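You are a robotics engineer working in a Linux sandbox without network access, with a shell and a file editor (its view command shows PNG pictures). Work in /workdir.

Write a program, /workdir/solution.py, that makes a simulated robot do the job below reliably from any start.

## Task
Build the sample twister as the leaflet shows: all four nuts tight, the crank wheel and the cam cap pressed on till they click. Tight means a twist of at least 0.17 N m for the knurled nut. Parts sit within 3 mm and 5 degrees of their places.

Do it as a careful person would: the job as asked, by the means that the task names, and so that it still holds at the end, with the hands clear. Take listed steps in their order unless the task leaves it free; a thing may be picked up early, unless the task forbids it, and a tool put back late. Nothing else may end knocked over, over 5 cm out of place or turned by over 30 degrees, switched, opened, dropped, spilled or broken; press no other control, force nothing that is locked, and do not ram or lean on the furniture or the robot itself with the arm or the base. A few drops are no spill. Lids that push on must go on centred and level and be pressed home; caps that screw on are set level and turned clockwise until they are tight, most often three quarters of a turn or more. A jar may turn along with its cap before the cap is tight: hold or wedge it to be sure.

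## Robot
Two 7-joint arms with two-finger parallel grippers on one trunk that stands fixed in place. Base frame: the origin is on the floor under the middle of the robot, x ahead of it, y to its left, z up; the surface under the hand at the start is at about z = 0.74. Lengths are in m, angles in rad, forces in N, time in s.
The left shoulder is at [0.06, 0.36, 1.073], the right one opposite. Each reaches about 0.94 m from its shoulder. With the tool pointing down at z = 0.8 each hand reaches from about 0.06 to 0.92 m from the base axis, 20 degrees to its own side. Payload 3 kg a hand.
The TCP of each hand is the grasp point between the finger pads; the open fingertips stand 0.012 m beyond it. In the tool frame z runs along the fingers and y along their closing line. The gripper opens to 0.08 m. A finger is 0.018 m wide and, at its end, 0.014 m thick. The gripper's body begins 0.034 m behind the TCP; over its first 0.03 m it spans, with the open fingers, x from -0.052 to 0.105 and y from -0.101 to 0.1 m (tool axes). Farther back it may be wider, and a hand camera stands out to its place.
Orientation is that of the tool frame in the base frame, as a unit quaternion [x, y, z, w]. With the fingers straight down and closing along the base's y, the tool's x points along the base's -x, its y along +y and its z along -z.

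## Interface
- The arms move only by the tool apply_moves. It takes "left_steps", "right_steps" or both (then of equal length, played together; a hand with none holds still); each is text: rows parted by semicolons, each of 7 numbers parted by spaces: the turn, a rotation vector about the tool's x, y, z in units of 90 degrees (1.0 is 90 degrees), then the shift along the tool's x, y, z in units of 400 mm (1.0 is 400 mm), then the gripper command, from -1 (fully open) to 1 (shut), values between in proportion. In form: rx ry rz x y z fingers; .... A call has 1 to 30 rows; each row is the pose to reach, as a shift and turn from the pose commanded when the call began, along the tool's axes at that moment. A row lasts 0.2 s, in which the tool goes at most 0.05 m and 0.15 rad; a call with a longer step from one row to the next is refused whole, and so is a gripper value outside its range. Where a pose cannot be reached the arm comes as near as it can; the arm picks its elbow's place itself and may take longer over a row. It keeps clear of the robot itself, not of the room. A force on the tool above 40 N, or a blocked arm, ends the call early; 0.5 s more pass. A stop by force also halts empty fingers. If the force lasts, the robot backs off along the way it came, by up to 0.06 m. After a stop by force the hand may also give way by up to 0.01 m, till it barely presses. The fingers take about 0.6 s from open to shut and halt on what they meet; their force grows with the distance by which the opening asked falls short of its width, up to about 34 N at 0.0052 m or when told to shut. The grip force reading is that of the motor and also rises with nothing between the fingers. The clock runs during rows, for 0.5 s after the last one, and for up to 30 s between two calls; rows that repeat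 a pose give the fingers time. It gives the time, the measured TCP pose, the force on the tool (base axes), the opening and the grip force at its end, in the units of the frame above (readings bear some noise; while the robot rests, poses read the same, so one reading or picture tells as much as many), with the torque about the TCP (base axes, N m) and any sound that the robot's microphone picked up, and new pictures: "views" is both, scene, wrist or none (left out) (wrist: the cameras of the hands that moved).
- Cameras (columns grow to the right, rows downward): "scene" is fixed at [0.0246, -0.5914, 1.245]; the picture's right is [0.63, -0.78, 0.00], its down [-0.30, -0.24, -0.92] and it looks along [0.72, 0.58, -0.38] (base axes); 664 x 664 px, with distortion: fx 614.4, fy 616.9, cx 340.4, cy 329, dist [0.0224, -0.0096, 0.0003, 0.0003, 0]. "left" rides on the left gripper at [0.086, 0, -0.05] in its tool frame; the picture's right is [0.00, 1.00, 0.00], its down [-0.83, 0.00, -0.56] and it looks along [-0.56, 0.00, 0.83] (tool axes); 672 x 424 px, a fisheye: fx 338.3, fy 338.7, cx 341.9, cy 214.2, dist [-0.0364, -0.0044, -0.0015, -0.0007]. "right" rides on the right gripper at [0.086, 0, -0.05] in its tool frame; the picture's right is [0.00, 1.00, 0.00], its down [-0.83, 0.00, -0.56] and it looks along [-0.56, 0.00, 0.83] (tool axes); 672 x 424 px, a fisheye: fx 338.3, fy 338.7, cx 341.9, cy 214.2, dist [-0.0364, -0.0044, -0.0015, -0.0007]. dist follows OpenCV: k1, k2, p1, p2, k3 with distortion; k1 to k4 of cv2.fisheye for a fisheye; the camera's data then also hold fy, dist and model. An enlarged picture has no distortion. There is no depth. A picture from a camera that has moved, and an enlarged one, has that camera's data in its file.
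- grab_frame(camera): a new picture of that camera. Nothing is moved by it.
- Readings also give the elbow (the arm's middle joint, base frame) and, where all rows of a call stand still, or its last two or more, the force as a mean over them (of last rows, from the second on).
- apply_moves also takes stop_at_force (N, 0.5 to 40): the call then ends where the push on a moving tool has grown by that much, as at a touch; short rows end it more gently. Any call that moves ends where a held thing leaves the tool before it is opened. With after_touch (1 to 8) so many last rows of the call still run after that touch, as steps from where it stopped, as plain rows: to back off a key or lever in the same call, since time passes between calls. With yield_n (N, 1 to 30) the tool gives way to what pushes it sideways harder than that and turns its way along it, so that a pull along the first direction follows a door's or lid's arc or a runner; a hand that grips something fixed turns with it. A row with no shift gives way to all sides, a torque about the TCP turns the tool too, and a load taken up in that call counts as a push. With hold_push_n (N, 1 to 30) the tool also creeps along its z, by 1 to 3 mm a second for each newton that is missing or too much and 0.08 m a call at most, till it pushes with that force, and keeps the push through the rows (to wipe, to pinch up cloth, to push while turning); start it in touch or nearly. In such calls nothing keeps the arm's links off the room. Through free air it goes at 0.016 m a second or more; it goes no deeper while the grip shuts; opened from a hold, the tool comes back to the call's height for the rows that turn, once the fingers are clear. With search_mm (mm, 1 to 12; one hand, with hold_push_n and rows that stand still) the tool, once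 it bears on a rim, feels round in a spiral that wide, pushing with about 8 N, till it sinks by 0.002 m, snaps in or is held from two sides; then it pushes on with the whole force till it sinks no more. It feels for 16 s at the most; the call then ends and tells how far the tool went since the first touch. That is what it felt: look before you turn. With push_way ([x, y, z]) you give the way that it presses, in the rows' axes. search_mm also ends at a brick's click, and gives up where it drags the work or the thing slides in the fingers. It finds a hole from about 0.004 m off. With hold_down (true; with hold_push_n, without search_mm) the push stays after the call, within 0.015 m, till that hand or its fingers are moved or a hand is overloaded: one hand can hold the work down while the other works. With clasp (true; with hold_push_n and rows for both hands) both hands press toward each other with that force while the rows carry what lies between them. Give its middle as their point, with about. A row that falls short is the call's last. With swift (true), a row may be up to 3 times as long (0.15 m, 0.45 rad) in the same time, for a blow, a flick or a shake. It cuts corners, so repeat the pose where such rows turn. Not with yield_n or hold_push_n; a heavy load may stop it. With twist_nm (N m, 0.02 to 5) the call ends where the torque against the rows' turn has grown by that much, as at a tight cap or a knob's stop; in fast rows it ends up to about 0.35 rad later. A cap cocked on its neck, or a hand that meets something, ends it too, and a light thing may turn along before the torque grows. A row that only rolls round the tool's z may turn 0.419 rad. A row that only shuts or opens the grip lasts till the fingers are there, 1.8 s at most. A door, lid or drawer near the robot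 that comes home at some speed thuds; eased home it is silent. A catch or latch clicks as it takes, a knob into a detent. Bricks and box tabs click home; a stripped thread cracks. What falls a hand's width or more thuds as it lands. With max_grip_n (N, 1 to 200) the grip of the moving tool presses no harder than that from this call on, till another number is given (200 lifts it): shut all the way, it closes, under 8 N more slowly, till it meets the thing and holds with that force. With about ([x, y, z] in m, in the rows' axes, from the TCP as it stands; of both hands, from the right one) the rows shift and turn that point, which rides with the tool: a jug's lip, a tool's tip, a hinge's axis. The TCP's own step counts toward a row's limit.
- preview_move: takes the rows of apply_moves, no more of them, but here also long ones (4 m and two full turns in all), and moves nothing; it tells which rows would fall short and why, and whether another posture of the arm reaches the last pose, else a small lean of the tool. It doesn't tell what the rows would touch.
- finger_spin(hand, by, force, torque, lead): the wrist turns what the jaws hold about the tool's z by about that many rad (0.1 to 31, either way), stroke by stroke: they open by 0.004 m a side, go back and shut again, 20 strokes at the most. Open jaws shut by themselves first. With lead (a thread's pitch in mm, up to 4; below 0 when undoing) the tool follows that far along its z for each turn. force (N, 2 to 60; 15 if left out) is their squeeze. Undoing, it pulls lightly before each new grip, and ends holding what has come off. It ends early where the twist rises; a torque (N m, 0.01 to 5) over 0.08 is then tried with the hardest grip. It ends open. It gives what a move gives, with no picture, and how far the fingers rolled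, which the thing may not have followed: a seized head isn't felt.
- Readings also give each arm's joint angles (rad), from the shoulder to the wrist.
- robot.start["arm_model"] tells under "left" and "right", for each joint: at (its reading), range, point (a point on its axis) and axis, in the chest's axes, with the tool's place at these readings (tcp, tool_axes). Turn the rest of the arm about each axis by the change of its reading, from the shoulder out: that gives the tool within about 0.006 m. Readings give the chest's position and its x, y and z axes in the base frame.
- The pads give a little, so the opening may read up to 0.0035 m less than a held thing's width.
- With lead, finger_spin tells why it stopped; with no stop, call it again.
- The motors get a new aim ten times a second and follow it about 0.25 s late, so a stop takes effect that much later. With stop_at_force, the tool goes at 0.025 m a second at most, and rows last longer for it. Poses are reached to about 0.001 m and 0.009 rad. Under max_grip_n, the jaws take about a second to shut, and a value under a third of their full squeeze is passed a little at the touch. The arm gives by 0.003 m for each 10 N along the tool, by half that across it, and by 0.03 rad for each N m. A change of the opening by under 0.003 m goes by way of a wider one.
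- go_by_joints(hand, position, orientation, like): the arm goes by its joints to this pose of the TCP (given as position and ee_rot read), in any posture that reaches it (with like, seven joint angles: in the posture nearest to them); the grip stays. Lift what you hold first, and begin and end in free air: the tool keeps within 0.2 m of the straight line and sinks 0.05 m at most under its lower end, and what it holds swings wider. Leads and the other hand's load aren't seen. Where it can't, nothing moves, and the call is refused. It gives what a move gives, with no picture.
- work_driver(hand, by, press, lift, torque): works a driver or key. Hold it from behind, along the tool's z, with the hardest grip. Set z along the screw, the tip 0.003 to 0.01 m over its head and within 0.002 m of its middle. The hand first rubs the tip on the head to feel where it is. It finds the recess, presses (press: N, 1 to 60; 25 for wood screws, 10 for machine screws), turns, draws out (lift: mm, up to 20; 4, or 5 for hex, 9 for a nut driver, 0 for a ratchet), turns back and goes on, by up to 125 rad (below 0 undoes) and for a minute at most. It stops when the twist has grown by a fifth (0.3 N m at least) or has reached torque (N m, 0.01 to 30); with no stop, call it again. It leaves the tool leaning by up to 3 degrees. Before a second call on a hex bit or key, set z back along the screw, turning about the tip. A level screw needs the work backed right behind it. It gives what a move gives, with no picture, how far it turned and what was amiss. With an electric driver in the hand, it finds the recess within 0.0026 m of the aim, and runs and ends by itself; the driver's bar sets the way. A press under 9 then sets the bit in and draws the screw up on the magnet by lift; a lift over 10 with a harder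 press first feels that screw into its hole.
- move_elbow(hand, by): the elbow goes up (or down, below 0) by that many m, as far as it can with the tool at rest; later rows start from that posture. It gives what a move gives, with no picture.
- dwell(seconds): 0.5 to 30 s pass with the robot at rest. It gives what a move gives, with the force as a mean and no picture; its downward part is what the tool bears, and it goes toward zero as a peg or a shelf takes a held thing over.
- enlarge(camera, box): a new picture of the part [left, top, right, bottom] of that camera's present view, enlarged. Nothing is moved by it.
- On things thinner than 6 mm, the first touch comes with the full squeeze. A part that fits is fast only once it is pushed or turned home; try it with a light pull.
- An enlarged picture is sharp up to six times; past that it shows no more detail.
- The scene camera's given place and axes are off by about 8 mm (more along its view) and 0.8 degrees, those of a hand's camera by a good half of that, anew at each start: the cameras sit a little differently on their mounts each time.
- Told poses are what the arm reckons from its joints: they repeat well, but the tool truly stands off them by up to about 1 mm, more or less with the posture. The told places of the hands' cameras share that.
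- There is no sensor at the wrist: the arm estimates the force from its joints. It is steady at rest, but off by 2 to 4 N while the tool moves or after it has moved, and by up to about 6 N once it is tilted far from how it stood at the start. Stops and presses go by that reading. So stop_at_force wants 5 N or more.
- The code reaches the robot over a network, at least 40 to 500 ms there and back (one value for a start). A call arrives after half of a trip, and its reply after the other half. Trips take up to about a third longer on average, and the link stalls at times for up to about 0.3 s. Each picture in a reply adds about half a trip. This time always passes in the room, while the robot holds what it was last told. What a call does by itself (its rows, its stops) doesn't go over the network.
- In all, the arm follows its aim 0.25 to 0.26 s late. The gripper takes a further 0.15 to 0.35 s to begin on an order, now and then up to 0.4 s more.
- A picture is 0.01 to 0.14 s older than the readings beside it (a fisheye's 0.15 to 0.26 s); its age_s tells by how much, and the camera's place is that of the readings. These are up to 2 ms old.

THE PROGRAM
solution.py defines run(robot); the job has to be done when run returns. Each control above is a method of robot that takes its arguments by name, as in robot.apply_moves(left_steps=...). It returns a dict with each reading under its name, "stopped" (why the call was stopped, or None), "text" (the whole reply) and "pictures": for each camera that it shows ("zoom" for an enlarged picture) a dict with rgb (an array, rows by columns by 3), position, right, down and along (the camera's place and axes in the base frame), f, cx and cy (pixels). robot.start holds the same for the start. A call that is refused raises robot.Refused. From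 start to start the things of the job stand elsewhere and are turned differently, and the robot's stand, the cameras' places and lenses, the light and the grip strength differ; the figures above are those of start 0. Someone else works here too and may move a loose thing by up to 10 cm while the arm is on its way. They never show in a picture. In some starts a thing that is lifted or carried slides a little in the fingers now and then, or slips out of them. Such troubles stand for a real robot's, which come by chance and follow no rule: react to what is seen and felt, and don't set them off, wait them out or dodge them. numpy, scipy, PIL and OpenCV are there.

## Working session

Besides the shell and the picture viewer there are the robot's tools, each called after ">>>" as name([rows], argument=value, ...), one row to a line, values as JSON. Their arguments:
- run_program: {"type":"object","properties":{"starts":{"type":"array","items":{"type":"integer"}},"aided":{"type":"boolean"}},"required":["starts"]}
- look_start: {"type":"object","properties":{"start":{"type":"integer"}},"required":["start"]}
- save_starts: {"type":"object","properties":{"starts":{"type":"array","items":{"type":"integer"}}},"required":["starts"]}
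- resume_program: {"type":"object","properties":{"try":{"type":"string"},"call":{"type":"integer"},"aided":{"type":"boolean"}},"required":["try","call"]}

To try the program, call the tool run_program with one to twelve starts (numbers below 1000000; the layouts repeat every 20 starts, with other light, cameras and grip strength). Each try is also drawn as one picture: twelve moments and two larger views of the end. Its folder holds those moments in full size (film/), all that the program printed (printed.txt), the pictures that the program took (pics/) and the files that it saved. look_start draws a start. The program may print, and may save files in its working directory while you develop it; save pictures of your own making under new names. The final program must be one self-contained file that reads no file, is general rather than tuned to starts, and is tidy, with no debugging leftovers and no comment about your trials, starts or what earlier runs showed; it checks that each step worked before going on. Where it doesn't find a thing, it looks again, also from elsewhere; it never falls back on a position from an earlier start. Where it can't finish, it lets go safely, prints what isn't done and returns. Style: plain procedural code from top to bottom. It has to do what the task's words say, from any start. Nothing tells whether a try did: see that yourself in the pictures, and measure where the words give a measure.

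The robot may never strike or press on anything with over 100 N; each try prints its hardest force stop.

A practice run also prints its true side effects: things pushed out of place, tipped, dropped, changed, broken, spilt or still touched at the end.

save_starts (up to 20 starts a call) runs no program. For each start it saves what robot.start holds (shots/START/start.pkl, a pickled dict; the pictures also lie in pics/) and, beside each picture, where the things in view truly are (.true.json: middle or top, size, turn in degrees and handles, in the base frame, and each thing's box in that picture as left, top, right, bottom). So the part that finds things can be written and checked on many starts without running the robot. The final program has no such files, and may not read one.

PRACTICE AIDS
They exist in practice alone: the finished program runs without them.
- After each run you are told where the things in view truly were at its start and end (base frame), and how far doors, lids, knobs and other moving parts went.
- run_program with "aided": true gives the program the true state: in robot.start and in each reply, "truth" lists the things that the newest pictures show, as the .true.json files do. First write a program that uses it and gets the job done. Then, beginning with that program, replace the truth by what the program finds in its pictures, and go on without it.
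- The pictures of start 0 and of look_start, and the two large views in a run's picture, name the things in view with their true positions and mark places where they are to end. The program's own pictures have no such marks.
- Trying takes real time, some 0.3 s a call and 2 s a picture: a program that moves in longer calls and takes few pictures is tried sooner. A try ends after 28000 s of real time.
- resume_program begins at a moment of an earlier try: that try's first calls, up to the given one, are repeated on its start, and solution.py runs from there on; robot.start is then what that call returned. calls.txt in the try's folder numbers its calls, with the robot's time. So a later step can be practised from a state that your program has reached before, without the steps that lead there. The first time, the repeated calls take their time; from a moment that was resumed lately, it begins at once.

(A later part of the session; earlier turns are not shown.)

```bash
cd /workdir && cat src/e_*.py src/f_*.py
```

```text
# ---------------------------------------------------------------- step 1: the bed

# Where the hands can hold the bed: by the front rail, the abutment, the end rail or a stud.
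BED_HOLDS = ([("left", hand_pose((-66, -44.5, 30), yaw), 30) for yaw in (0, 180)]
             + [("left", hand_pose((-11.5, 0, 36), 0), 46)]
             + [("left", hand_pose((-134, -20, 30 + lean / 10), 90, lean), 30) for lean in (0, 12, 24)]
             + [("right", hand_pose((125, -30, 72), yaw), 30) for yaw in (0, 180)]
             + [("right", hand_pose((125, -30, 72), 90, lean), 30) for lean in (12, 24)])
BED_DRAG = 95.0          # the mean distance of the bed's friction from its middle


def bed_riders():
    return [thing for thing in state["things"] if thing.get("fitted")]


def put_bed(T):
    """Notes a new pose of the bed and of all that is fitted to it."""
    change = T @ inv(state["bed"]["pose"])
    for thing in [state["bed"]] + bed_riders():
        thing["pose"] = change @ thing["pose"]


def locate_bed(hand):
    """Measures the bed's pose. Where it is not in its last place, looks for it from all sides."""
    bed = state["bed"]
    for shift, yaw in ((0, 0), (0, 55), (0, -55), (130, 0), (-130, 0), (130, -55), (-130, 55)):
        centre = bed["pose"][:3, 3] + (0, shift, 20)
        view = view_pose(np.minimum(centre, (770, 900, 900)), 290, yaw, -10)
        picture = look_from(hand, view, centre, 190)
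        trial = dict(bed, slack=ON_BENCH)
        if follow(trial, picture, others_than(bed, *bed_riders()), 130, bed_riders()):
            put_bed(trial["pose"])
            return
    raise Stuck("the bed is not to be seen")


def bed_obstacles():
    """Points on the boards' edges and on the loose parts."""
    square = np.vstack([np.c_[np.linspace(-1, 1, 30), np.full(30, s)][:, ::order] for s in (-1, 1) for order in (1, -1)])
    points = [carry_points(b["pose"], np.c_[square * b["half"], np.zeros(len(square))]) for b in state["boards"]]
    return np.vstack(points + [surface_points(t)[::5] for t in others_than(state["bed"], *bed_riders())])


def bed_miss(T):
    """How far the bed's ends are from their places. It belongs across the bench between the boards,
    with its tall studs near the front, out of the way of the hand that fetches the blocks."""
    middle = np.mean([b["pose"][1, 3] - SIDE[b["hand"]] * b["half"].min() for b in state["boards"]])
    off = carry_points(T, [(-95, 0, 0), (95, 0, 0)])[:, :2] - [(665, middle + 100), (643, middle - 90)]
    return np.hypot(np.maximum(off[:, 0], -1.5 * off[:, 0]), 0.5 * off[:, 1]).sum()


def plan_drag():
    """The straight pull on one of the bed's holds that takes it nearest to its place, as bed poses."""
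    start, obstacles = state["bed"]["pose"], bed_obstacles()

    def room(T):
        return (abs(carry_points(inv(T), obstacles)[:, :2]) - (145, 52)).max(1).min()

    best, least, least_room = None, bed_miss(start) - 8, min(8, room(start))
    for hand, hold, width in BED_HOLDS:
        if abs(wrap(hand_yaw(start @ hold) + 30 * SIDE[hand])) > 115:
            continue
        if collides(start @ hold, width, others_than(state["bed"])):
            continue
        homeward = (shoulder(hand) - (start @ hold)[:3, 3]) * (1, 1, 0)
        for heading in range(-42, 43, 6):
            step, path = 6 * rot("z", heading) @ homeward / norm(homeward), [start]
            by_friction = abs(step @ (start @ hold)[:3, 1]) < 3.5
            while (len(path) < (9 if by_friction else 36) and within_reach(hand, path[-1] @ hold)
                   and room(path[-1]) >= least_room):
                if bed_miss(path[-1]) < least - 1:
                    best, least = (hand, hold, width, list(path)), bed_miss(path[-1])
                grip = (path[-1] @ hold)[:3, 3]
                arm = (grip - path[-1][:3, 3]) * (1, 1, 0)
                turn = np.degrees(np.cross(arm, step)[2] / (BED_DRAG ** 2 + arm @ arm))
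                path.append(pose(grip + step, rot("z", turn)) @ pose(-grip) @ path[-1])
    return best


def draw_bed_near():
    """Slides the bed, which is too heavy to lift, to where both hands can work on it."""
    hand = "left"
    for _ in range(12):
        locate_bed(hand)
        plan = plan_drag() if bed_miss(state["bed"]["pose"]) > 28 else None
        if plan is None:
            break
        hand, hold, width, path = plan
        take_turn(hand)
        set_fingers(hand, width)
        travel(hand, raised(path[0] @ hold, 35))
        if not move(hand, path[0] @ hold, step=5, stop_at_force=8) and set_fingers(hand, 0) > 2:
            rise = 2 * (hand == "right")
            if not move(hand, *[raised(T @ hold, rise) for T in path[1:]]):
                ease_off(hand, raised(path[-1] @ hold, rise))
            put_bed(min(path, key=lambda T: norm((T @ hold - tool(hand))[:2, 3])))
        set_fingers(hand, width)
        move(hand, raised(tool(hand), 35))
    if bed_miss(state["bed"]["pose"]) > 90:
        raise Stuck("the bed could not be drawn within reach")


# ---------------------------------------------------------------- finding a part that lies anyhow

REGIONS = [(x, y) for x in (660, 850) for y in (-460, -270, -80, 110, 300, 490)]
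FROM_FRONT, FROM_BEHIND = (70, 0, -70), (110, 170, 228)      # the right hand's yaws for three views


def on_bench(points, margin=0):
    """Which points lie over the free bench top, short of the leaflet and the wall."""
    x, y = points[..., 0], points[..., 1]
    return (x > 545 + margin) & (x < np.where(y > 170, 930, 1040) - margin) & (abs(y - 35) < 595 - margin)


def lookalikes(kind, things):
    """The things that may show the colour of a kind of part."""
    showing = {"brass": ("nut", "jaw", "shaft"), "red": ("wheel",), "blue": ("bed", "slide")}
    return [thing for thing in things if thing["kind"] in showing.get(LOOKS[kind][0], SHAPES)]


def stray_spots(kind, pictures, centre, others):
    """The places round centre that show a part's colour from all sides, though nothing known is there."""
    steps = np.arange(-140, 141, 4.0)
    cells = np.stack(np.meshgrid(centre[0] + steps, centre[1] + steps, TABLE + np.arange(5, 110, 4.0)), -1)
    coloured, stray = 0, 0
    for picture in pictures:
        where, eye = cells_of(picture, pixels_of(picture, cells)), camera_pose(picture)[:3, 3]
        behind = eye + (cells - eye) * (eye[2] - TABLE) / (eye[2] - cells[..., 2:])
        coloured += colour_mask(picture, LOOKS[kind][0])[where]
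        stray += colour_mask(picture, LOOKS[kind][0], lookalikes(kind, others))[where] * on_bench(behind)
    over_bed = (abs(carry_points(inv(state["bed"]["pose"]), cells)[..., :2]) < (170, 70)).all(-1)
    votes = stray * (coloured / 3) ** 6 * (coloured > 1) * (over_bed | (cells[..., 2] < TABLE + 55))
    spots = []
    for _ in range(3):
        density = gaussian_filter(votes, radius_of(kind) / 10)
        spot = cells[np.unravel_index(density.argmax(), density.shape)]
        for _ in range(4):
            near = norm(cells - spot, axis=-1) < radius_of(kind) + 6
            spot = (votes[near] @ cells[near] + 1e-6 * spot) / (votes[near].sum() + 1e-6)
        if votes[near].sum() > 15:
            spots.append(spot)
        votes[near] = 0
    return spots


@cache
def edge_templates(kind):
    """Lines of sight all round a part, and for each 50 edge points that it shows, with their directions."""
    height = np.linspace(-0.997, 0.997, 300)
    angle = np.arange(300) * np.pi * (3 - np.sqrt(5))
    sights = np.c_[np.sqrt(1 - height ** 2)[:, None] * np.c_[np.cos(angle), np.sin(angle)], height]
    templates = []
    for eye in middle_of(kind) + 230 * sights:
        points, ways = outline(SHAPES[kind], eye, 1.5)
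        shown = np.flatnonzero(~hidden(SHAPES[kind], points, eye))
        templates.append(np.c_[points - middle_of(kind), ways][shown[np.linspace(0, len(shown) - 1, 50).astype(int)]])
    return sights, np.array(templates, np.float32)


def score_maps(kind, picture, spot, reach, others):
    """What an edge point earns at each pixel, by its direction: much on an edge, little on the bench."""
    def distance_from(mask):
        return cv2.distanceTransform((mask == 0).astype(np.uint8), cv2.DIST_L2, 3) / scale

    scale = picture["f"] / norm(camera_pose(picture)[:3, 3] - spot)
    near_colour = distance_from(colour_mask(picture, LOOKS[kind][0], lookalikes(kind, others))) < 3
    bench = colour_mask(picture, "green") + colour_mask(picture, "wood")
    bench += colour_mask(picture, "blue") * (kind != "slide")
    penalty = np.clip(distance_from(bench == 0) - 1, 0, 8) / 8
    edges = edge_maps(picture, kind, scale, reach)
    return np.array([(m * np.where(near_colour, 0.4, 0.15) - 100 * penalty).astype(np.int8) for m in edges])


def pose_scores(kind, turns, places, pictures, maps):
    """How well a part fits the pictures with its middle at each of the places, turned by turns."""
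    sights, templates = edge_templates(kind)
    scores = np.zeros(len(places))
    for picture, earned in zip(pictures, maps):
        camera = camera_pose(picture)
        template = templates[(np.einsum("nij,ni->nj", turns, camera[:3, 3] - places) @ sights.T).argmax(1)]
        to_camera = turns.transpose(0, 2, 1) @ camera[:3, :3]
        seen = template[..., :3] @ to_camera + carry_points(inv(camera), places)[:, None]
        pixels = project(picture, seen)
        run = project(picture, seen + template[..., 3:] @ to_camera) - pixels
        scores += earned[(edge_direction(run), *cells_of(picture, pixels))].mean(1) / 100 / len(pictures)
    lowest = (turns[:, 2] @ (corners(SHAPES[kind]) - middle_of(kind)).T).min(1) + places[:, 2]
    return scores - np.maximum(TABLE - 2 - lowest, 0) / 20


def likely_poses(kind, pictures, spot, others):
    """Poses round a spot that fit the pictures well: random ones, bettered by ever smaller changes."""
    random = np.random.default_rng(0)
    radius = radius_of(kind)
    turns = Rotation.random(4000, random_state=0).as_matrix()
    places = spot + random.normal(size=(len(turns), 3)) * (1 + radius / 12)
    for reach, count in ((3, 240), (3, 80), (1.2, 50)):
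        maps = [score_maps(kind, picture, spot, reach, others) for picture in pictures]
        scores = np.concatenate([pose_scores(kind, turns[i:i + 1000], places[i:i + 1000], pictures, maps)
                                 for i in range(0, len(turns), 1000)])
        kept = np.argsort(-scores)[:count]
        turns, places, scores = turns[kept], places[kept], scores[kept]
        for size in np.geomspace(1.5, 0.3, 60) * reach:
            new_turns = Rotation.from_rotvec(random.normal(size=(count, 3)) * size / radius).as_matrix() @ turns
            new_places = places + random.normal(size=(count, 3)) * size * 0.6
            new_scores = pose_scores(kind, new_turns, new_places, pictures, maps)
            better = new_scores > scores
            turns[better], places[better], scores[better] = new_turns[better], new_places[better], new_scores[better]
        flips = [np.eye(3)] + [rot(axis, 180) for axis in "xyz"] + [rot("x", 90), rot("x", -90)]
        if count > 50:
            turns, places = np.vstack([turns @ flip for flip in flips]), np.vstack([places] * len(flips))
    chosen = []
    for i in np.argsort(-scores):
        T = pose(places[i], turns[i]) @ pose(-middle_of(kind))
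        if len(chosen) < 8 and not any(same_place(kind, T, c, 4, 15) for c in chosen):
            chosen.append(T)
    return chosen


def left_over(thing, picture, others):
    """The share of the stray colour at and round a thing that it does not account for."""
    stray = colour_mask(picture, LOOKS[thing["kind"]][0], lookalikes(thing["kind"], others))
    own, around = (stray[shadow(picture, SHAPES[thing["kind"]], thing["pose"], grow)].sum() for grow in (0.7, 6))
    return 1 - own / (around + 1)


def measure_lie(kind, pictures, spot, others):
    """The pose of a part at a spot, whichever way up it lies, or None if it is not there."""
    found = [new_thing(kind, T, FREE) for T in likely_poses(kind, pictures, spot, others)]
    for thing in found:
        fit([thing], pictures, others, reaches=(2.5, 1.2, 0.7), wobble=0.2)
        thing["merit"] = thing["support"] - np.mean([left_over(thing, picture, others) for picture in pictures])
    found = [thing for thing in found if not any(overlap(thing, other) for other in others)]
    return max(found, key=lambda thing: thing["merit"], default=None)


def three_views(spot, distance, radius, yaws):
    hand = "left" if spot[1] > 20 else "right"
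    yaws = sorted((-SIDE[hand] * yaw for yaw in yaws), key=lambda yaw: yaw * wrap(yaws[1] - hand_yaw(tool(hand))))
    return [look_from(hand, view_pose(spot, distance, yaw), spot, radius) for yaw in yaws]


def resting(T, kind):
    """A part's pose, shifted so that it rests on the origin."""
    middle = carry_points(T, middle_of(kind))
    return pose((-middle[0], -middle[1], -carry_points(T, corners(SHAPES[kind]))[:, 2].min())) @ T


def settle(thing, pictures, others):
    """Makes a thing that seems to lie flat on the bench lie exactly so."""
    kind, T = thing["kind"], thing["pose"]
    axis = T[:3, abs(T[2, :3]).argmax()]
    wanted = Z * np.sign(axis[2])
    if kind in ROUND and abs(T[2, ROUND[kind]]) < 0.5:
        axis = T[:3, ROUND[kind]]
        wanted = axis * (1, 1, 0)
    turn = Rotation.from_rotvec(np.cross(axis, wanted))
    middle = carry_points(T, middle_of(kind))
    flat = pose((*middle[:2], bench_height(middle)[0])) @ resting(pose(turn=turn.as_matrix()) @ T, kind)
    if turn.magnitude() < 0.2 and norm(carry_points(flat, middle_of(kind)) - middle) < 3:
        trial = new_thing(kind, flat)
        fit([trial], pictures, others, reaches=(1.2, 0.7), wobble=0.2)
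        if trial["support"] > 0.9 * thing["support"]:
            thing["pose"] = trial["pose"]


def inspect(part, spot, yaws=FROM_FRONT):
    """Measures a part at a spot from three sides. False if it is not there."""
    kind, others = part["kind"], others_than(part)
    pictures = three_views(spot, 232, radius_of(kind) + 25, yaws)
    found = measure_lie(kind, pictures, spot, others)
    log('inspect', spot, found and (brief(found), round(found["merit"], 2), found["pose"][2, :3]))
    if found is None or found["merit"] < ENOUGH.get(kind, 0.4):
        return False
    settle(found, pictures, others)
    part.update(pose=found["pose"], support=found["support"])
    return True


def find_part(part, hint):
    """Looks for a part round hint, and then all over the bench."""
    regions = sorted(REGIONS, key=lambda region: norm(region - hint[:2]))
    areas = [(hint, FROM_FRONT), (hint, FROM_BEHIND)] + [(region, FROM_FRONT) for region in regions]
    for centre, yaws in areas + areas:
        centre = np.array([np.clip(centre[0], 620, 850), centre[1], TABLE + 20])
        pictures = three_views(centre, 290, 175, yaws)
        spots = stray_spots(part["kind"], pictures, centre, others_than(part))
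        log('spots', centre, spots)
        if any(inspect(part, spot, yaws) for spot in spots):
            return
    raise Stuck(f"a {part['kind']} is not to be found")
```

```bash
cd /workdir && cat src/g_*.py src/h_*.py src/i_*.py
```

```text
# ---------------------------------------------------------------- picking up

# How each part is gripped to be fitted: the TCP in the part's frame, the hand's yaws there with the
# best one first, the width between the pads, and the fingers' opening on their way to it and from it.
GRIPS = {
    "block": ((0, 0, 34), (90,), 20, 34),
    "cover": ((0, 0, 24), (90,), 20, 34),
    "shaft": ((0, 0, 5), (180, 0), 14, 30),
    "nut": ((0, 0, 14.5), (90,), 24.4, 38),
    "wheel": ((6.2, 0, 5), (180,), 58, 74),
    "slide": ((0, 0, 34), (0, 180), 58, 74),
    "spring": ((0, 0, 7), (0,), 19.2, 32),
    "jaw": ((0, -2.8, 18.5), (90,), 50, 64),
    "lever": ((0, 0, 16), (90, 270), 30, 44),
    "cap": ((0, 0, 16), (90,), 18, 32),
}
CLOSE_UP = np.array([6, 6, 0.7, 0.15, 0.15, 6])


def choose_grip(hand, part, lie):
    """The grip for fitting a part that has the pose lie, and the twin that it is gripped as; or None."""
    place, yaws, _, width = GRIPS[part["kind"]]
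    choices = []
    for rank, yaw in enumerate(yaws):
        for twin in twins(part["kind"]):
            grip = twin @ hand_pose(place, yaw)
            T = lie @ grip
            if T[2, 2] < -0.975 and within_reach(hand, T):
                cost = max(abs(wrap(hand_yaw(T) + 15 * SIDE[hand])), 20) + 100 * rank + 2e4 * (1 + T[2, 2])
                choices.append((cost, grip, twin))
    for _, grip, twin in sorted(choices, key=lambda choice: choice[0]):
        if not collides(lie @ grip, width, others_than(part)):
            return grip, twin
    return None


def take_hold(hand, part, grip, thickness):
    """Comes down on a part and shuts the fingers on it."""
    T = part["pose"] @ grip
    move(hand, raised(T, 30), rest=1)
    if move(hand, T, step=5, stop_at_force=8) or abs(set_fingers(hand, 0) - thickness + 1) > 3.5:
        raise Lost
    part["held"], state["gripped"][hand] = inv(grip), opening(hand)


def pick_up(hand, part, grip):
    """Looks at a part from close by and grips it to be fitted."""
    kind = part["kind"]
    _, _, thickness, width = GRIPS[kind]
    set_fingers(hand, width)
    middle = carry_points(part["pose"], middle_of(kind))
    picture = look_from(hand, raised(part["pose"] @ grip, 60), middle, radius_of(kind) + 30)
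    part["slack"] = CLOSE_UP
    if not follow(part, picture, others_than(part), 25) or collides(part["pose"] @ grip, width, others_than(part), 0):
        raise Lost
    log('close', brief(part))
    take_hold(hand, part, grip, thickness)


def let_go(hand, part, width):
    set_fingers(hand, width)
    part.pop("held", None)
    move(hand, raised(tool(hand), 60), step=20, rest=3)


# ---------------------------------------------------------------- setting up a part that lies badly

# Where else each part can be pinched: the closing line, the width, and points between the pads.
PINCHES = {
    "block": [(X, 20, [(0, y, z) for y in (-34, -20, 20, 34) for z in (10, 34)] + [(0, 0, 10), (0, 0, 24)]),
              (Z, 44, [(0, y, 22) for y in (-34, -22, 22, 34)])],
    "cover": [(X, 20, [(0, y, 11) for y in (-34, -22, 22, 34)] + [(0, 0, 17)]),
              (Z, 22, [(0, y, 11) for y in (-34, -22, 22, 34)])],
    "shaft": [(Y, 14, [(0, 0, 0)]), (Y, 26, [(-32, 0, 0), (32, 0, 0)])],
    "nut": [(X, 24.4, [(0, 0, 8.5), (0, 0, 11)])],
    "wheel": [(Y, 58, [(6.2, 0, 0)])],
    "slide": [(Y, 58, [(x, 0, z) for x in (-26, 0, 26) for z in (10, 26)]),
              (X, 75, [(0, y, z) for y in (-18, 0, 18) for z in (10, 26)]),
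              (Z, 52, [(x, 20, 26) for x in (-20, 0, 26)])],
    "spring": [(Y, 19.2, [(x, 0, 0) for x in (-7, 0, 7)])],
    "jaw": [(X, 50, [(0, 0, 7.9)])] + [(axis, width, [(x, 0, 7.9) for x in (-17, 0, 17)])
                                      for axis, width in ((Y, 13.2), (Z, 15.8))],
    "lever": [(X, 30, [(0, 0, 6.7)]), (X, 14, [(0, -40, 7)]), (Z, 13.4, [(0, 0, 6.7)])],
    "cap": [(X, 18, [(0, 0, 7.5)])],
}

# The ways to put a part down on the way to upright: the side that points up, the number of further
# moves that it then takes, and how many degrees off that lie it may be let go.
BAR_LIES = [(Z, 0, 18), (Y, 1, 6), (-Y, 1, 6), (X, 2, 12), (-X, 2, 12), (-Z, 2, 18)]
LIES = {
    "block": BAR_LIES,
    "cover": BAR_LIES,
    "shaft": [(Z, 0, 0)],
    "nut": [(Z, 0, 18), (Y, 1, 18), (-Y, 1, 18), (-Z, 2, 18)],
    "wheel": [(Z, 0, 6), (X, 1, 24)],
    "slide": [(Z, 0, 12), (X, 1, 12), (-X, 1, 12), (Y, 1.5, 12), (-Y, 1.5, 12)],
    "spring": [(Z, 0, 30)],
    "jaw": [(Z, 0, 24), (Y, 1, 24), (-Y, 1, 24)],
    "lever": [(Z, 0, 12)],
    "cap": [(Z, 0, 24), (Y, 1, 18), (-Y, 1, 18), (-Z, 2, 18)],
}


@cache
def pinch_grips(kind):
    """All grips on a part, in its frame, with their widths and with how poor they are."""
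    grips, widths, costs = [], [], []
    for axis, width, points in PINCHES[kind]:
        for point, closing, ahead in product(points, (axis, -axis), circle(axis, 60)):
            turn = np.c_[np.cross(closing, ahead), closing, ahead]
            for aside, back in product((-5, 0, 5), (2, 6, 10)):
                grips.append(pose(point + turn @ (aside, 0, -back), turn))
                widths.append(width)
                costs.append(abs(aside) + back ** 2 / 5 + norm(point - middle_of(kind)) / 4)
    return np.array(grips), np.array(widths), np.array(costs)


def lowest_points(poses, points):
    return np.concatenate([(batch[:, 2, :3] @ points.T).min(1) + batch[:, 2, 3]
                           for batch in np.array_split(poses, len(poses) // 2000 + 1)])


def ways_to_turn(kind, T, below=3):
    """Yields the ways to take a part that lies at T and to put it down, the best first.

    Each has the grip and its width; for a level bench at the origin, the hand's pose as it lets go and
    the pose that the part then sinks into; and the number of further moves, which is under below."""
    grips, widths, grip_costs = pinch_grips(kind)
    hand_points = corners(gripper_shape(widths.max() + 8))
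    moves, ways = [], [np.zeros((0, 3))]
    for twin in twins(kind):
        picks = T @ twin @ grips
        usable = np.flatnonzero((picks[:, 2, 2] < -0.45) & (abs(picks[:, 2, 1]) < 0.6))
        usable = usable[lowest_points(picks[usable], hand_points) > bench_height(T[:3, 3])[0] + 1]
        pick_costs = grip_costs + 40 * picks[:, 2, 2] + 80 * abs(picks[:, 2, 1]) - 20 * twin[2, 2] * (kind == "wheel")
        for (up, further, most), axis in product(LIES[kind], (X, Y, Z)):
            chosen = usable[abs(grips[usable, :3, 1] @ axis) > 0.9]
            if further < below and up @ axis == 0 and len(chosen):
                lie = pose(turn=np.array([axis, np.cross(up, axis), up]))
                for tilt in range(-most, most + 1, 6):
                    drop = resting(pose(turn=rot("x", tilt)) @ lie, kind)
                    places = drop @ grips[chosen]
                    good = (places[:, 2, 2] < -0.3) & (lowest_points(places, hand_points) > 2)
                    costs = 150 * further + 2 * abs(tilt) + pick_costs[chosen] + 40 * places[:, 2, 2]
                    ways.append(np.c_[costs, chosen, np.full(len(chosen), len(moves))][good])
                    moves.append((twin, drop, resting(lie, kind), further))
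    ways = np.vstack(ways)
    for _, i, j in ways[np.argsort(ways[:, 0])].astype(int):
        twin, drop, lie, further = moves[j]
        yield twin @ grips[i], widths[i], drop @ grips[i], lie @ inv(twin), further


def free_spots(hand, taken):
    """The places with most room round them near the middle of the bench, the best first."""
    spots = np.array([(x, y * SIDE[hand], 0.0) for x in range(620, 831, 15) for y in range(-120, 481, 15)])
    spots[:, 2] = bench_height(spots)
    level = np.all([bench_height(spots + 30 * way) == spots[:, 2] for way in circle(Z, 8)], 0)
    merit = np.minimum(taken.query(spots[:, :2])[0], 100) - 0.15 * norm(spots[:, :2] - (700, 150 * SIDE[hand]), axis=1)
    merit[~level | [not within_reach(hand, hand_pose(spot + (15, 0, 10))) for spot in spots]] = -np.inf
    chosen = []
    for _ in range(6):
        chosen.append(spots[merit.argmax()])
        merit[norm(spots - chosen[-1], axis=1) < 60] = -np.inf
    return chosen


def has_room(kind, T, taken):
    points = carry_points(T, np.vstack([own_surface(kind)[::3], corners(SHAPES[kind], 8)]))
    return np.ptp(bench_height(points)) == 0 and on_bench(points, 25).all() and taken.query(points[:, :2])[0].min() > 5


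def hand_fits(hand, T, width, things):
    """Whether a hand can come straight down to T, and stays off the leaflet and the wall."""
    x, y, _ = carry_points(T, corners(gripper_shape(width))).T
    return (within_reach(hand, T) and not ((y > 620) | (y > 170) & (x > 925)).any()
            and not any(collides(raised(T, height), width, things) for height in (0, 12, 28)))


def can_go_on(fitter, part, T, further):
    """Whether a part that is put down at T can be taken for its next move."""
    if further == 0:
        return choose_grip(fitter, part, T) is not None
    picks = [(T @ grip, thickness) for grip, thickness, *_ in islice(ways_to_turn(part["kind"], T, further), 0, 40, 2)]
    return any(pick[0, 2] > -0.3 and abs(wrist_turn(hand, pick)) < 160
               and hand_fits(hand, pick, min(thickness + 16, 80), others_than(part))
               for pick, thickness in picks for hand in HANDS)


def plan_turn(fitter, part, skip):
    """How to move a part so that it stands upright where the fitter's hand can take it, or nearer to that."""
    kind, others = part["kind"], others_than(part)
    taken = KDTree(np.vstack([surface_points(thing)[::3] for thing in others] + state["cradles"])[:, :2])
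    frames = [(rank / 3, pose(spot, rot("z", yaw)))
              for rank, spot in enumerate(free_spots(fitter, taken)) for yaw in range(0, 360, 30)]
    deadline, tried, fits = time.process_time() + 120, set(), {}
    for grip, thickness, place, lie, further in ways_to_turn(kind, part["pose"]):
        pick, width = part["pose"] @ grip, min(thickness + 16, 80)
        for hand in (fitter, HANDS[fitter == "left"]):
            gist = hand, further, *np.round(5 * np.r_[pick[:3, 1], pick[:3, 2], place[:3, 2]])
            if gist in tried or time.process_time() > deadline:
                continue
            if (hand, grip.tobytes()) not in fits:
                fits[hand, grip.tobytes()] = hand_fits(hand, pick, width, others + [part])
            if not fits[hand, grip.tobytes()]:
                continue
            tried.add(gist)
            way_there = route(hand, tool(hand), pick)
            if not can_follow(hand, way_there):
                continue
            costs = [rank + abs(wrist_turn(hand, T @ place)) / 150 - 2 * (T @ place)[0, 2] for rank, T in frames]
            for _, frame in (frames[i] for i in np.argsort(costs)):
                if (has_room(kind, frame @ lie, taken) and hand_fits(hand, frame @ place, width, others)
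                        and can_go_on(fitter, part, frame @ lie, further)
                        and can_follow(hand, way_there + route(hand, pick, frame @ place, CLEAR + radius_of(kind)))):
                    if skip == 0:
                        return hand, grip, thickness, frame @ place, frame @ lie
                    skip -= 1
                    break
    raise Stuck(f"a {kind} lies where it cannot be taken")


def turn_over(fitter, part, skip=0):
    """Takes a part in whatever way it can be taken and puts it down in a better lie."""
    hand, grip, thickness, T, rest = plan_turn(fitter, part, skip)
    log('turn', hand, thickness, 'pick', (part["pose"] @ grip)[:3, 2:].T.ravel(), 'place', T[:3, 2:].T.ravel(), rest[2, :3])
    width = min(thickness + 16, 80)
    take_turn(hand)
    set_fingers(hand, width)
    travel(hand, raised(part["pose"] @ grip, 40))
    take_hold(hand, part, grip, thickness)
    move(hand, raised(tool(hand), 20), step=10)
    travel(hand, raised(T, 12), rest=1, clear=CLEAR + radius_of(part["kind"]))
    move(hand, raised(T, -0.5), step=3, stop_at_force=6)
    part["pose"] = rest
    let_go(hand, part, width)
    if not inspect(part, carry_points(rest, middle_of(part["kind"]))):
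        raise Lost
# ---------------------------------------------------------------- setting parts on their seats

# For each part: how far from its seat it first meets something, how far from it the push ends,
# and where it is held, from its seat, for the camera to see both.
SEATING = {
    "block": (80, 8, (0, 0, 108)),
    "shaft": (15.5, 0.5, (0, 0, 45)),
    "cover": (36, 4.5, (0, 0, 62)),
    "nut": (14, 6, (0, 0, 28)),
    "wheel": (15, 0.5, (-35, 0, 80)),
    "slide": (11, 0, (20, 0, 45)),
    "spring": (51, 4, (0, 65, 62)),
    "jaw": (16, 0.5, (0, 0, 40)),
    "lever": (26, 0.5, (0, 0, 42)),
    "cap": (13, 0.5, (0, 0, 30)),
}


IN_FINGERS = np.array([3, 0.4, 3, 0.4, 4, 0.6])
SLIDES = [(x, 0, z, 0, turn, 0) for x in (0, -6, 6) for z in (0, 6) for turn in (0, -12, 12)]


def measure_held(part, picture, others):
    """Fits a held part to a picture, trying the ways in which it may have slid if it does not fit well."""
    trials = []
    for slide in SLIDES:
        trials.append(dict(part, pose=picture["tool"] @ from_vector(slide) @ part["held"], slack=IN_FINGERS))
        fit(trials[-1:], [picture], others)
        if trials[0]["support"] > ENOUGH.get(part["kind"], 0.45) * 1.5:
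            break
    best = max(trials, key=lambda trial: trial["support"])
    part.update(pose=best["pose"], slack=IN_FINGERS, held=inv(picture["tool"]) @ best["pose"])


def sight(hand, part, base, seat):
    """Brings a held part near its seat on base and measures both in one picture."""
    for _ in range(4):
        held = part["held"]
        travel(hand, base["pose"] @ pose(SEATING[part["kind"]][2]) @ seat @ inv(held), rest=3)
        picture = take_picture(hand, (2 * tool(hand) @ held + base["pose"] @ seat)[:3, 3] / 3, 90)
        measure_held(part, picture, others_than(part))
        trial = dict(base, slack=CLOSE_UP)
        fit([part, trial], [picture], others_than(part, base))
        part["held"] = inv(picture["tool"]) @ part["pose"]
        log('sight', brief(part), brief(trial), 'slid', to_vector(part["held"] @ inv(held)), 'base', to_vector(inv(base["pose"]) @ trial["pose"]))
        if not seen_well(trial):
            locate_bed(hand)
            continue
        put_bed(trial["pose"] @ inv(base["pose"]) @ state["bed"]["pose"])
        if same_place(part["kind"], part["held"], held, 4, 5):
            return


def push_along(hand, way, distance):
    """Goes slowly along a way till it has gone the distance or sticks. Tells what is left."""
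    start = tool(hand)[:3, 3]
    left = distance
    for _ in range(6):
        limit = 8 if distance - left < 8 else 12
        move(hand, pose(way * left) @ tool(hand), step=2, stop_at_force=limit)
        before, left = left, distance - (tool(hand)[:3, 3] - start) @ way
        if before - left < 0.7 or left < 1:
            break
    return left


def way_on(kind, base):
    return -base["pose"][:3, 0] if kind == "wheel" else -Z


def under_way(part, base, seat):
    """Whether a part is on its seat or has begun to go onto it."""
    kind, goal = part["kind"], base["pose"] @ seat
    way = way_on(kind, base)
    left = (goal - part["pose"])[:3, 3] @ way
    return left < SEATING[kind][0] and same_place(kind, pose(left * way) @ part["pose"], goal, 2.5, 7)


def slip_on(hand, part, base, seat):
    """Leads a held part onto its seat. Where it sticks, tries again a little to one side."""
    entry, gap, _ = SEATING[part["kind"]]
    for aside in (0, 0, 1, 2, 3, 4):
        sight(hand, part, base, seat)
        way = way_on(part["kind"], base)
        T = pose(1.3 * (aside > 0) * circle(way, 4)[aside - 1]) @ base["pose"] @ seat @ inv(part["held"])
        before = pose(-(entry + 14) * way) @ T
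        move(hand, raised(before, max(0, tool(hand)[2, 3] - before[2, 3])))
        for distance, step in ((14, 20), (7, 4), (3, 2)):
            move(hand, pose(-(entry + distance) * way) @ T, step=step)
        left = push_along(hand, way, (T - tool(hand))[:3, 3] @ way - gap)
        log('left', round(left, 1), 'off aim', to_vector(inv(pose(-gap * way) @ T) @ tool(hand)))
        if left <= 2.5:
            return
        move(hand, pose(-(entry + 14 - gap - left) * way) @ tool(hand), step=10)
    raise Stuck(f"a {part['kind']} does not go on")


def press_home(hand, way):
    """Pushes ever harder till the click is heard."""
    for limit in (12, 15, 18, 22):
        if not state["heard"]:
            move(hand, pose(8 * way) @ tool(hand), step=1, stop_at_force=limit)
    return bool(state["heard"])


def tighten(hand, part):
    """Runs a nut down its thread till the twist has risen well over what is asked."""
    place, _, _, width = GRIPS["nut"]
    square = hand_pose(carry_points(tool(hand) @ part["held"], place), hand_yaw(tool(hand)))
    if not same_place("nut", square, tool(hand), 1.5, 2):
        set_fingers(hand, width)
        move(hand, square, step=3)
        set_fingers(hand, 0)
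    torque = min(0.3, 0.011 * state["readings"][hand + "_grip_force"])
    return any(command("finger_spin", hand=hand, by=31, force=22, torque=torque, lead=1.0)["stopped"]
               for _ in range(5))


def on_seat(part, goal):
    return same_place(part["kind"], part["pose"], goal, 2.5, 4.5)


def check_seat(hand, part, base, seat):
    """Whether a part that has just been let go is seen on its seat."""
    part.update(pose=base["pose"] @ seat, slack=np.array([2, 2, 2, 2, 2, 3.0]))
    if part["kind"] == "spring":
        travel(hand, view_pose(part["pose"][:3, 3], 170, yaw_of(base["pose"]) + 90), rest=3)
    picture = take_picture(hand, part["pose"][:3, 3], 90)
    trial = dict(base, slack=CLOSE_UP)
    fit([part, trial], [picture], others_than(part, base))
    log('check', brief(part), brief(trial), to_vector(inv(trial["pose"] @ seat) @ part["pose"]))
    part["pose"] = base["pose"] @ inv(trial["pose"]) @ part["pose"]
    return seen_well(part) and on_seat(part, base["pose"] @ seat)


def fit_part(hand, part, base, place, grip, twin):
    """Takes a part to its seat, or on from where it has stopped on it, makes it fast and lets go."""
    kind, seat = part["kind"], pose(place) @ inv(twin)
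    begun = under_way(part, base, seat)
    pick_up(hand, part, grip)
    state["heard"] = ""
    way = way_on(kind, base)
    if not begun or push_along(hand, way, (base["pose"] @ seat - part["pose"])[:3, 3] @ way - SEATING[kind][1] + 1) > 3.5:
        move(hand, pose(-20 * (way if begun else -Z)) @ tool(hand), step=10)
        slip_on(hand, part, base, seat)
    if kind == "nut":
        part["loose"] = not tighten(hand, part)
    elif kind in ("wheel", "cap"):
        part["loose"] = not press_home(hand, way)
    let_go(hand, part, GRIPS[kind][3])
    if not check_seat(hand, part, base, seat):
        raise Lost


def mount(hand, part, base, place):
    """Fetches a part and fits it at a place on base, wherever it has got to meanwhile."""
    part["loose"] = part["kind"] in ("nut", "wheel", "cap")
    failures = 0
    log('=====', part["kind"])
    for _ in range(16):
        if on_seat(part, base["pose"] @ pose(place)) and not part["loose"]:
            part["fitted"] = True
            return
        try:
            grip = choose_grip(hand, part, part["pose"])
            if grip:
                fit_part(hand, part, base, place, *grip)
            else:
                turn_over(hand, part, failures // 2 % 3)
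        except Lost:
            log('LOST', part["kind"])
            failures += 1
            recover(part)
    raise Stuck(f"a {part['kind']} could not be fitted")


def recover(part):
    """Opens the hand that has lost a part, and finds the part again."""
    hint = part["pose"][:3, 3]
    for hand in HANDS:
        if state["gripped"][hand]:
            hint = tool(hand)[:3, 3]
        if state["fingers"][hand] == 0:
            set_fingers(hand, opening(hand) + 10 * (opening(hand) > 2))
    part.pop("held", None)
    find_part(part, hint)


# ---------------------------------------------------------------- the leaflet's steps

STEPS = ([("right", "block", "bed", (x, 0, DECK)) for x in (60, 125)]
         + [("right", "shaft", "bed", (92.5, 0, 60))]
         + [("right", "cover", "bed", (x, 0, 60)) for x in (60, 125)]
         + [("right", "nut", "bed", (x, y, 82)) for x, y in STUDS]
         + [("right", "wheel", "bed", (154.8, 0, 60)),
            ("left", "slide", "bed", (-91.8, -11.1, DECK)),
            ("left", "spring", "bed", (-35.8, 0, 25.8)),
            ("left", "jaw", "slide", (0, 4.2, 36)),
            ("left", "lever", "slide", (0, PIN, 39.1)),
            ("left", "cap", "slide", (0, PIN, 52.5))])


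def next_part(hand, kind):
    """The loose part of a kind that lies nearest to the robot and to the bed."""
    loose = [t for t in state["things"] if t["kind"] == kind and not t.get("fitted")]
    if not loose:
        loose = [new_thing(kind, pose((740, 300 * SIDE[hand], TABLE)))]
        find_part(loose[0], loose[0]["pose"][:3, 3])
        state["things"] += loose
    return min(loose, key=lambda t: t["pose"][0, 3] + SIDE[hand] * t["pose"][1, 3])


def prepare():
    survey_bench()
    for board in state["boards"]:
        if not survey_board(board):
            raise Stuck("the parts are not to be seen")
    state["cradles"] = [surface_points(thing)[::4] for thing in state["things"] if thing["kind"] in AXIS_HEIGHT]
    state["bed"] = new_thing("bed", pose((840, 40, TABLE), rot("z", -90)))
    state["things"].append(state["bed"])
    draw_bed_near()


def build(steps):
    for hand, kind, base, place in steps:
        base = next(t for t in state["things"] if t["kind"] == base)
        mount(hand, next_part(hand, kind), base, place)
```

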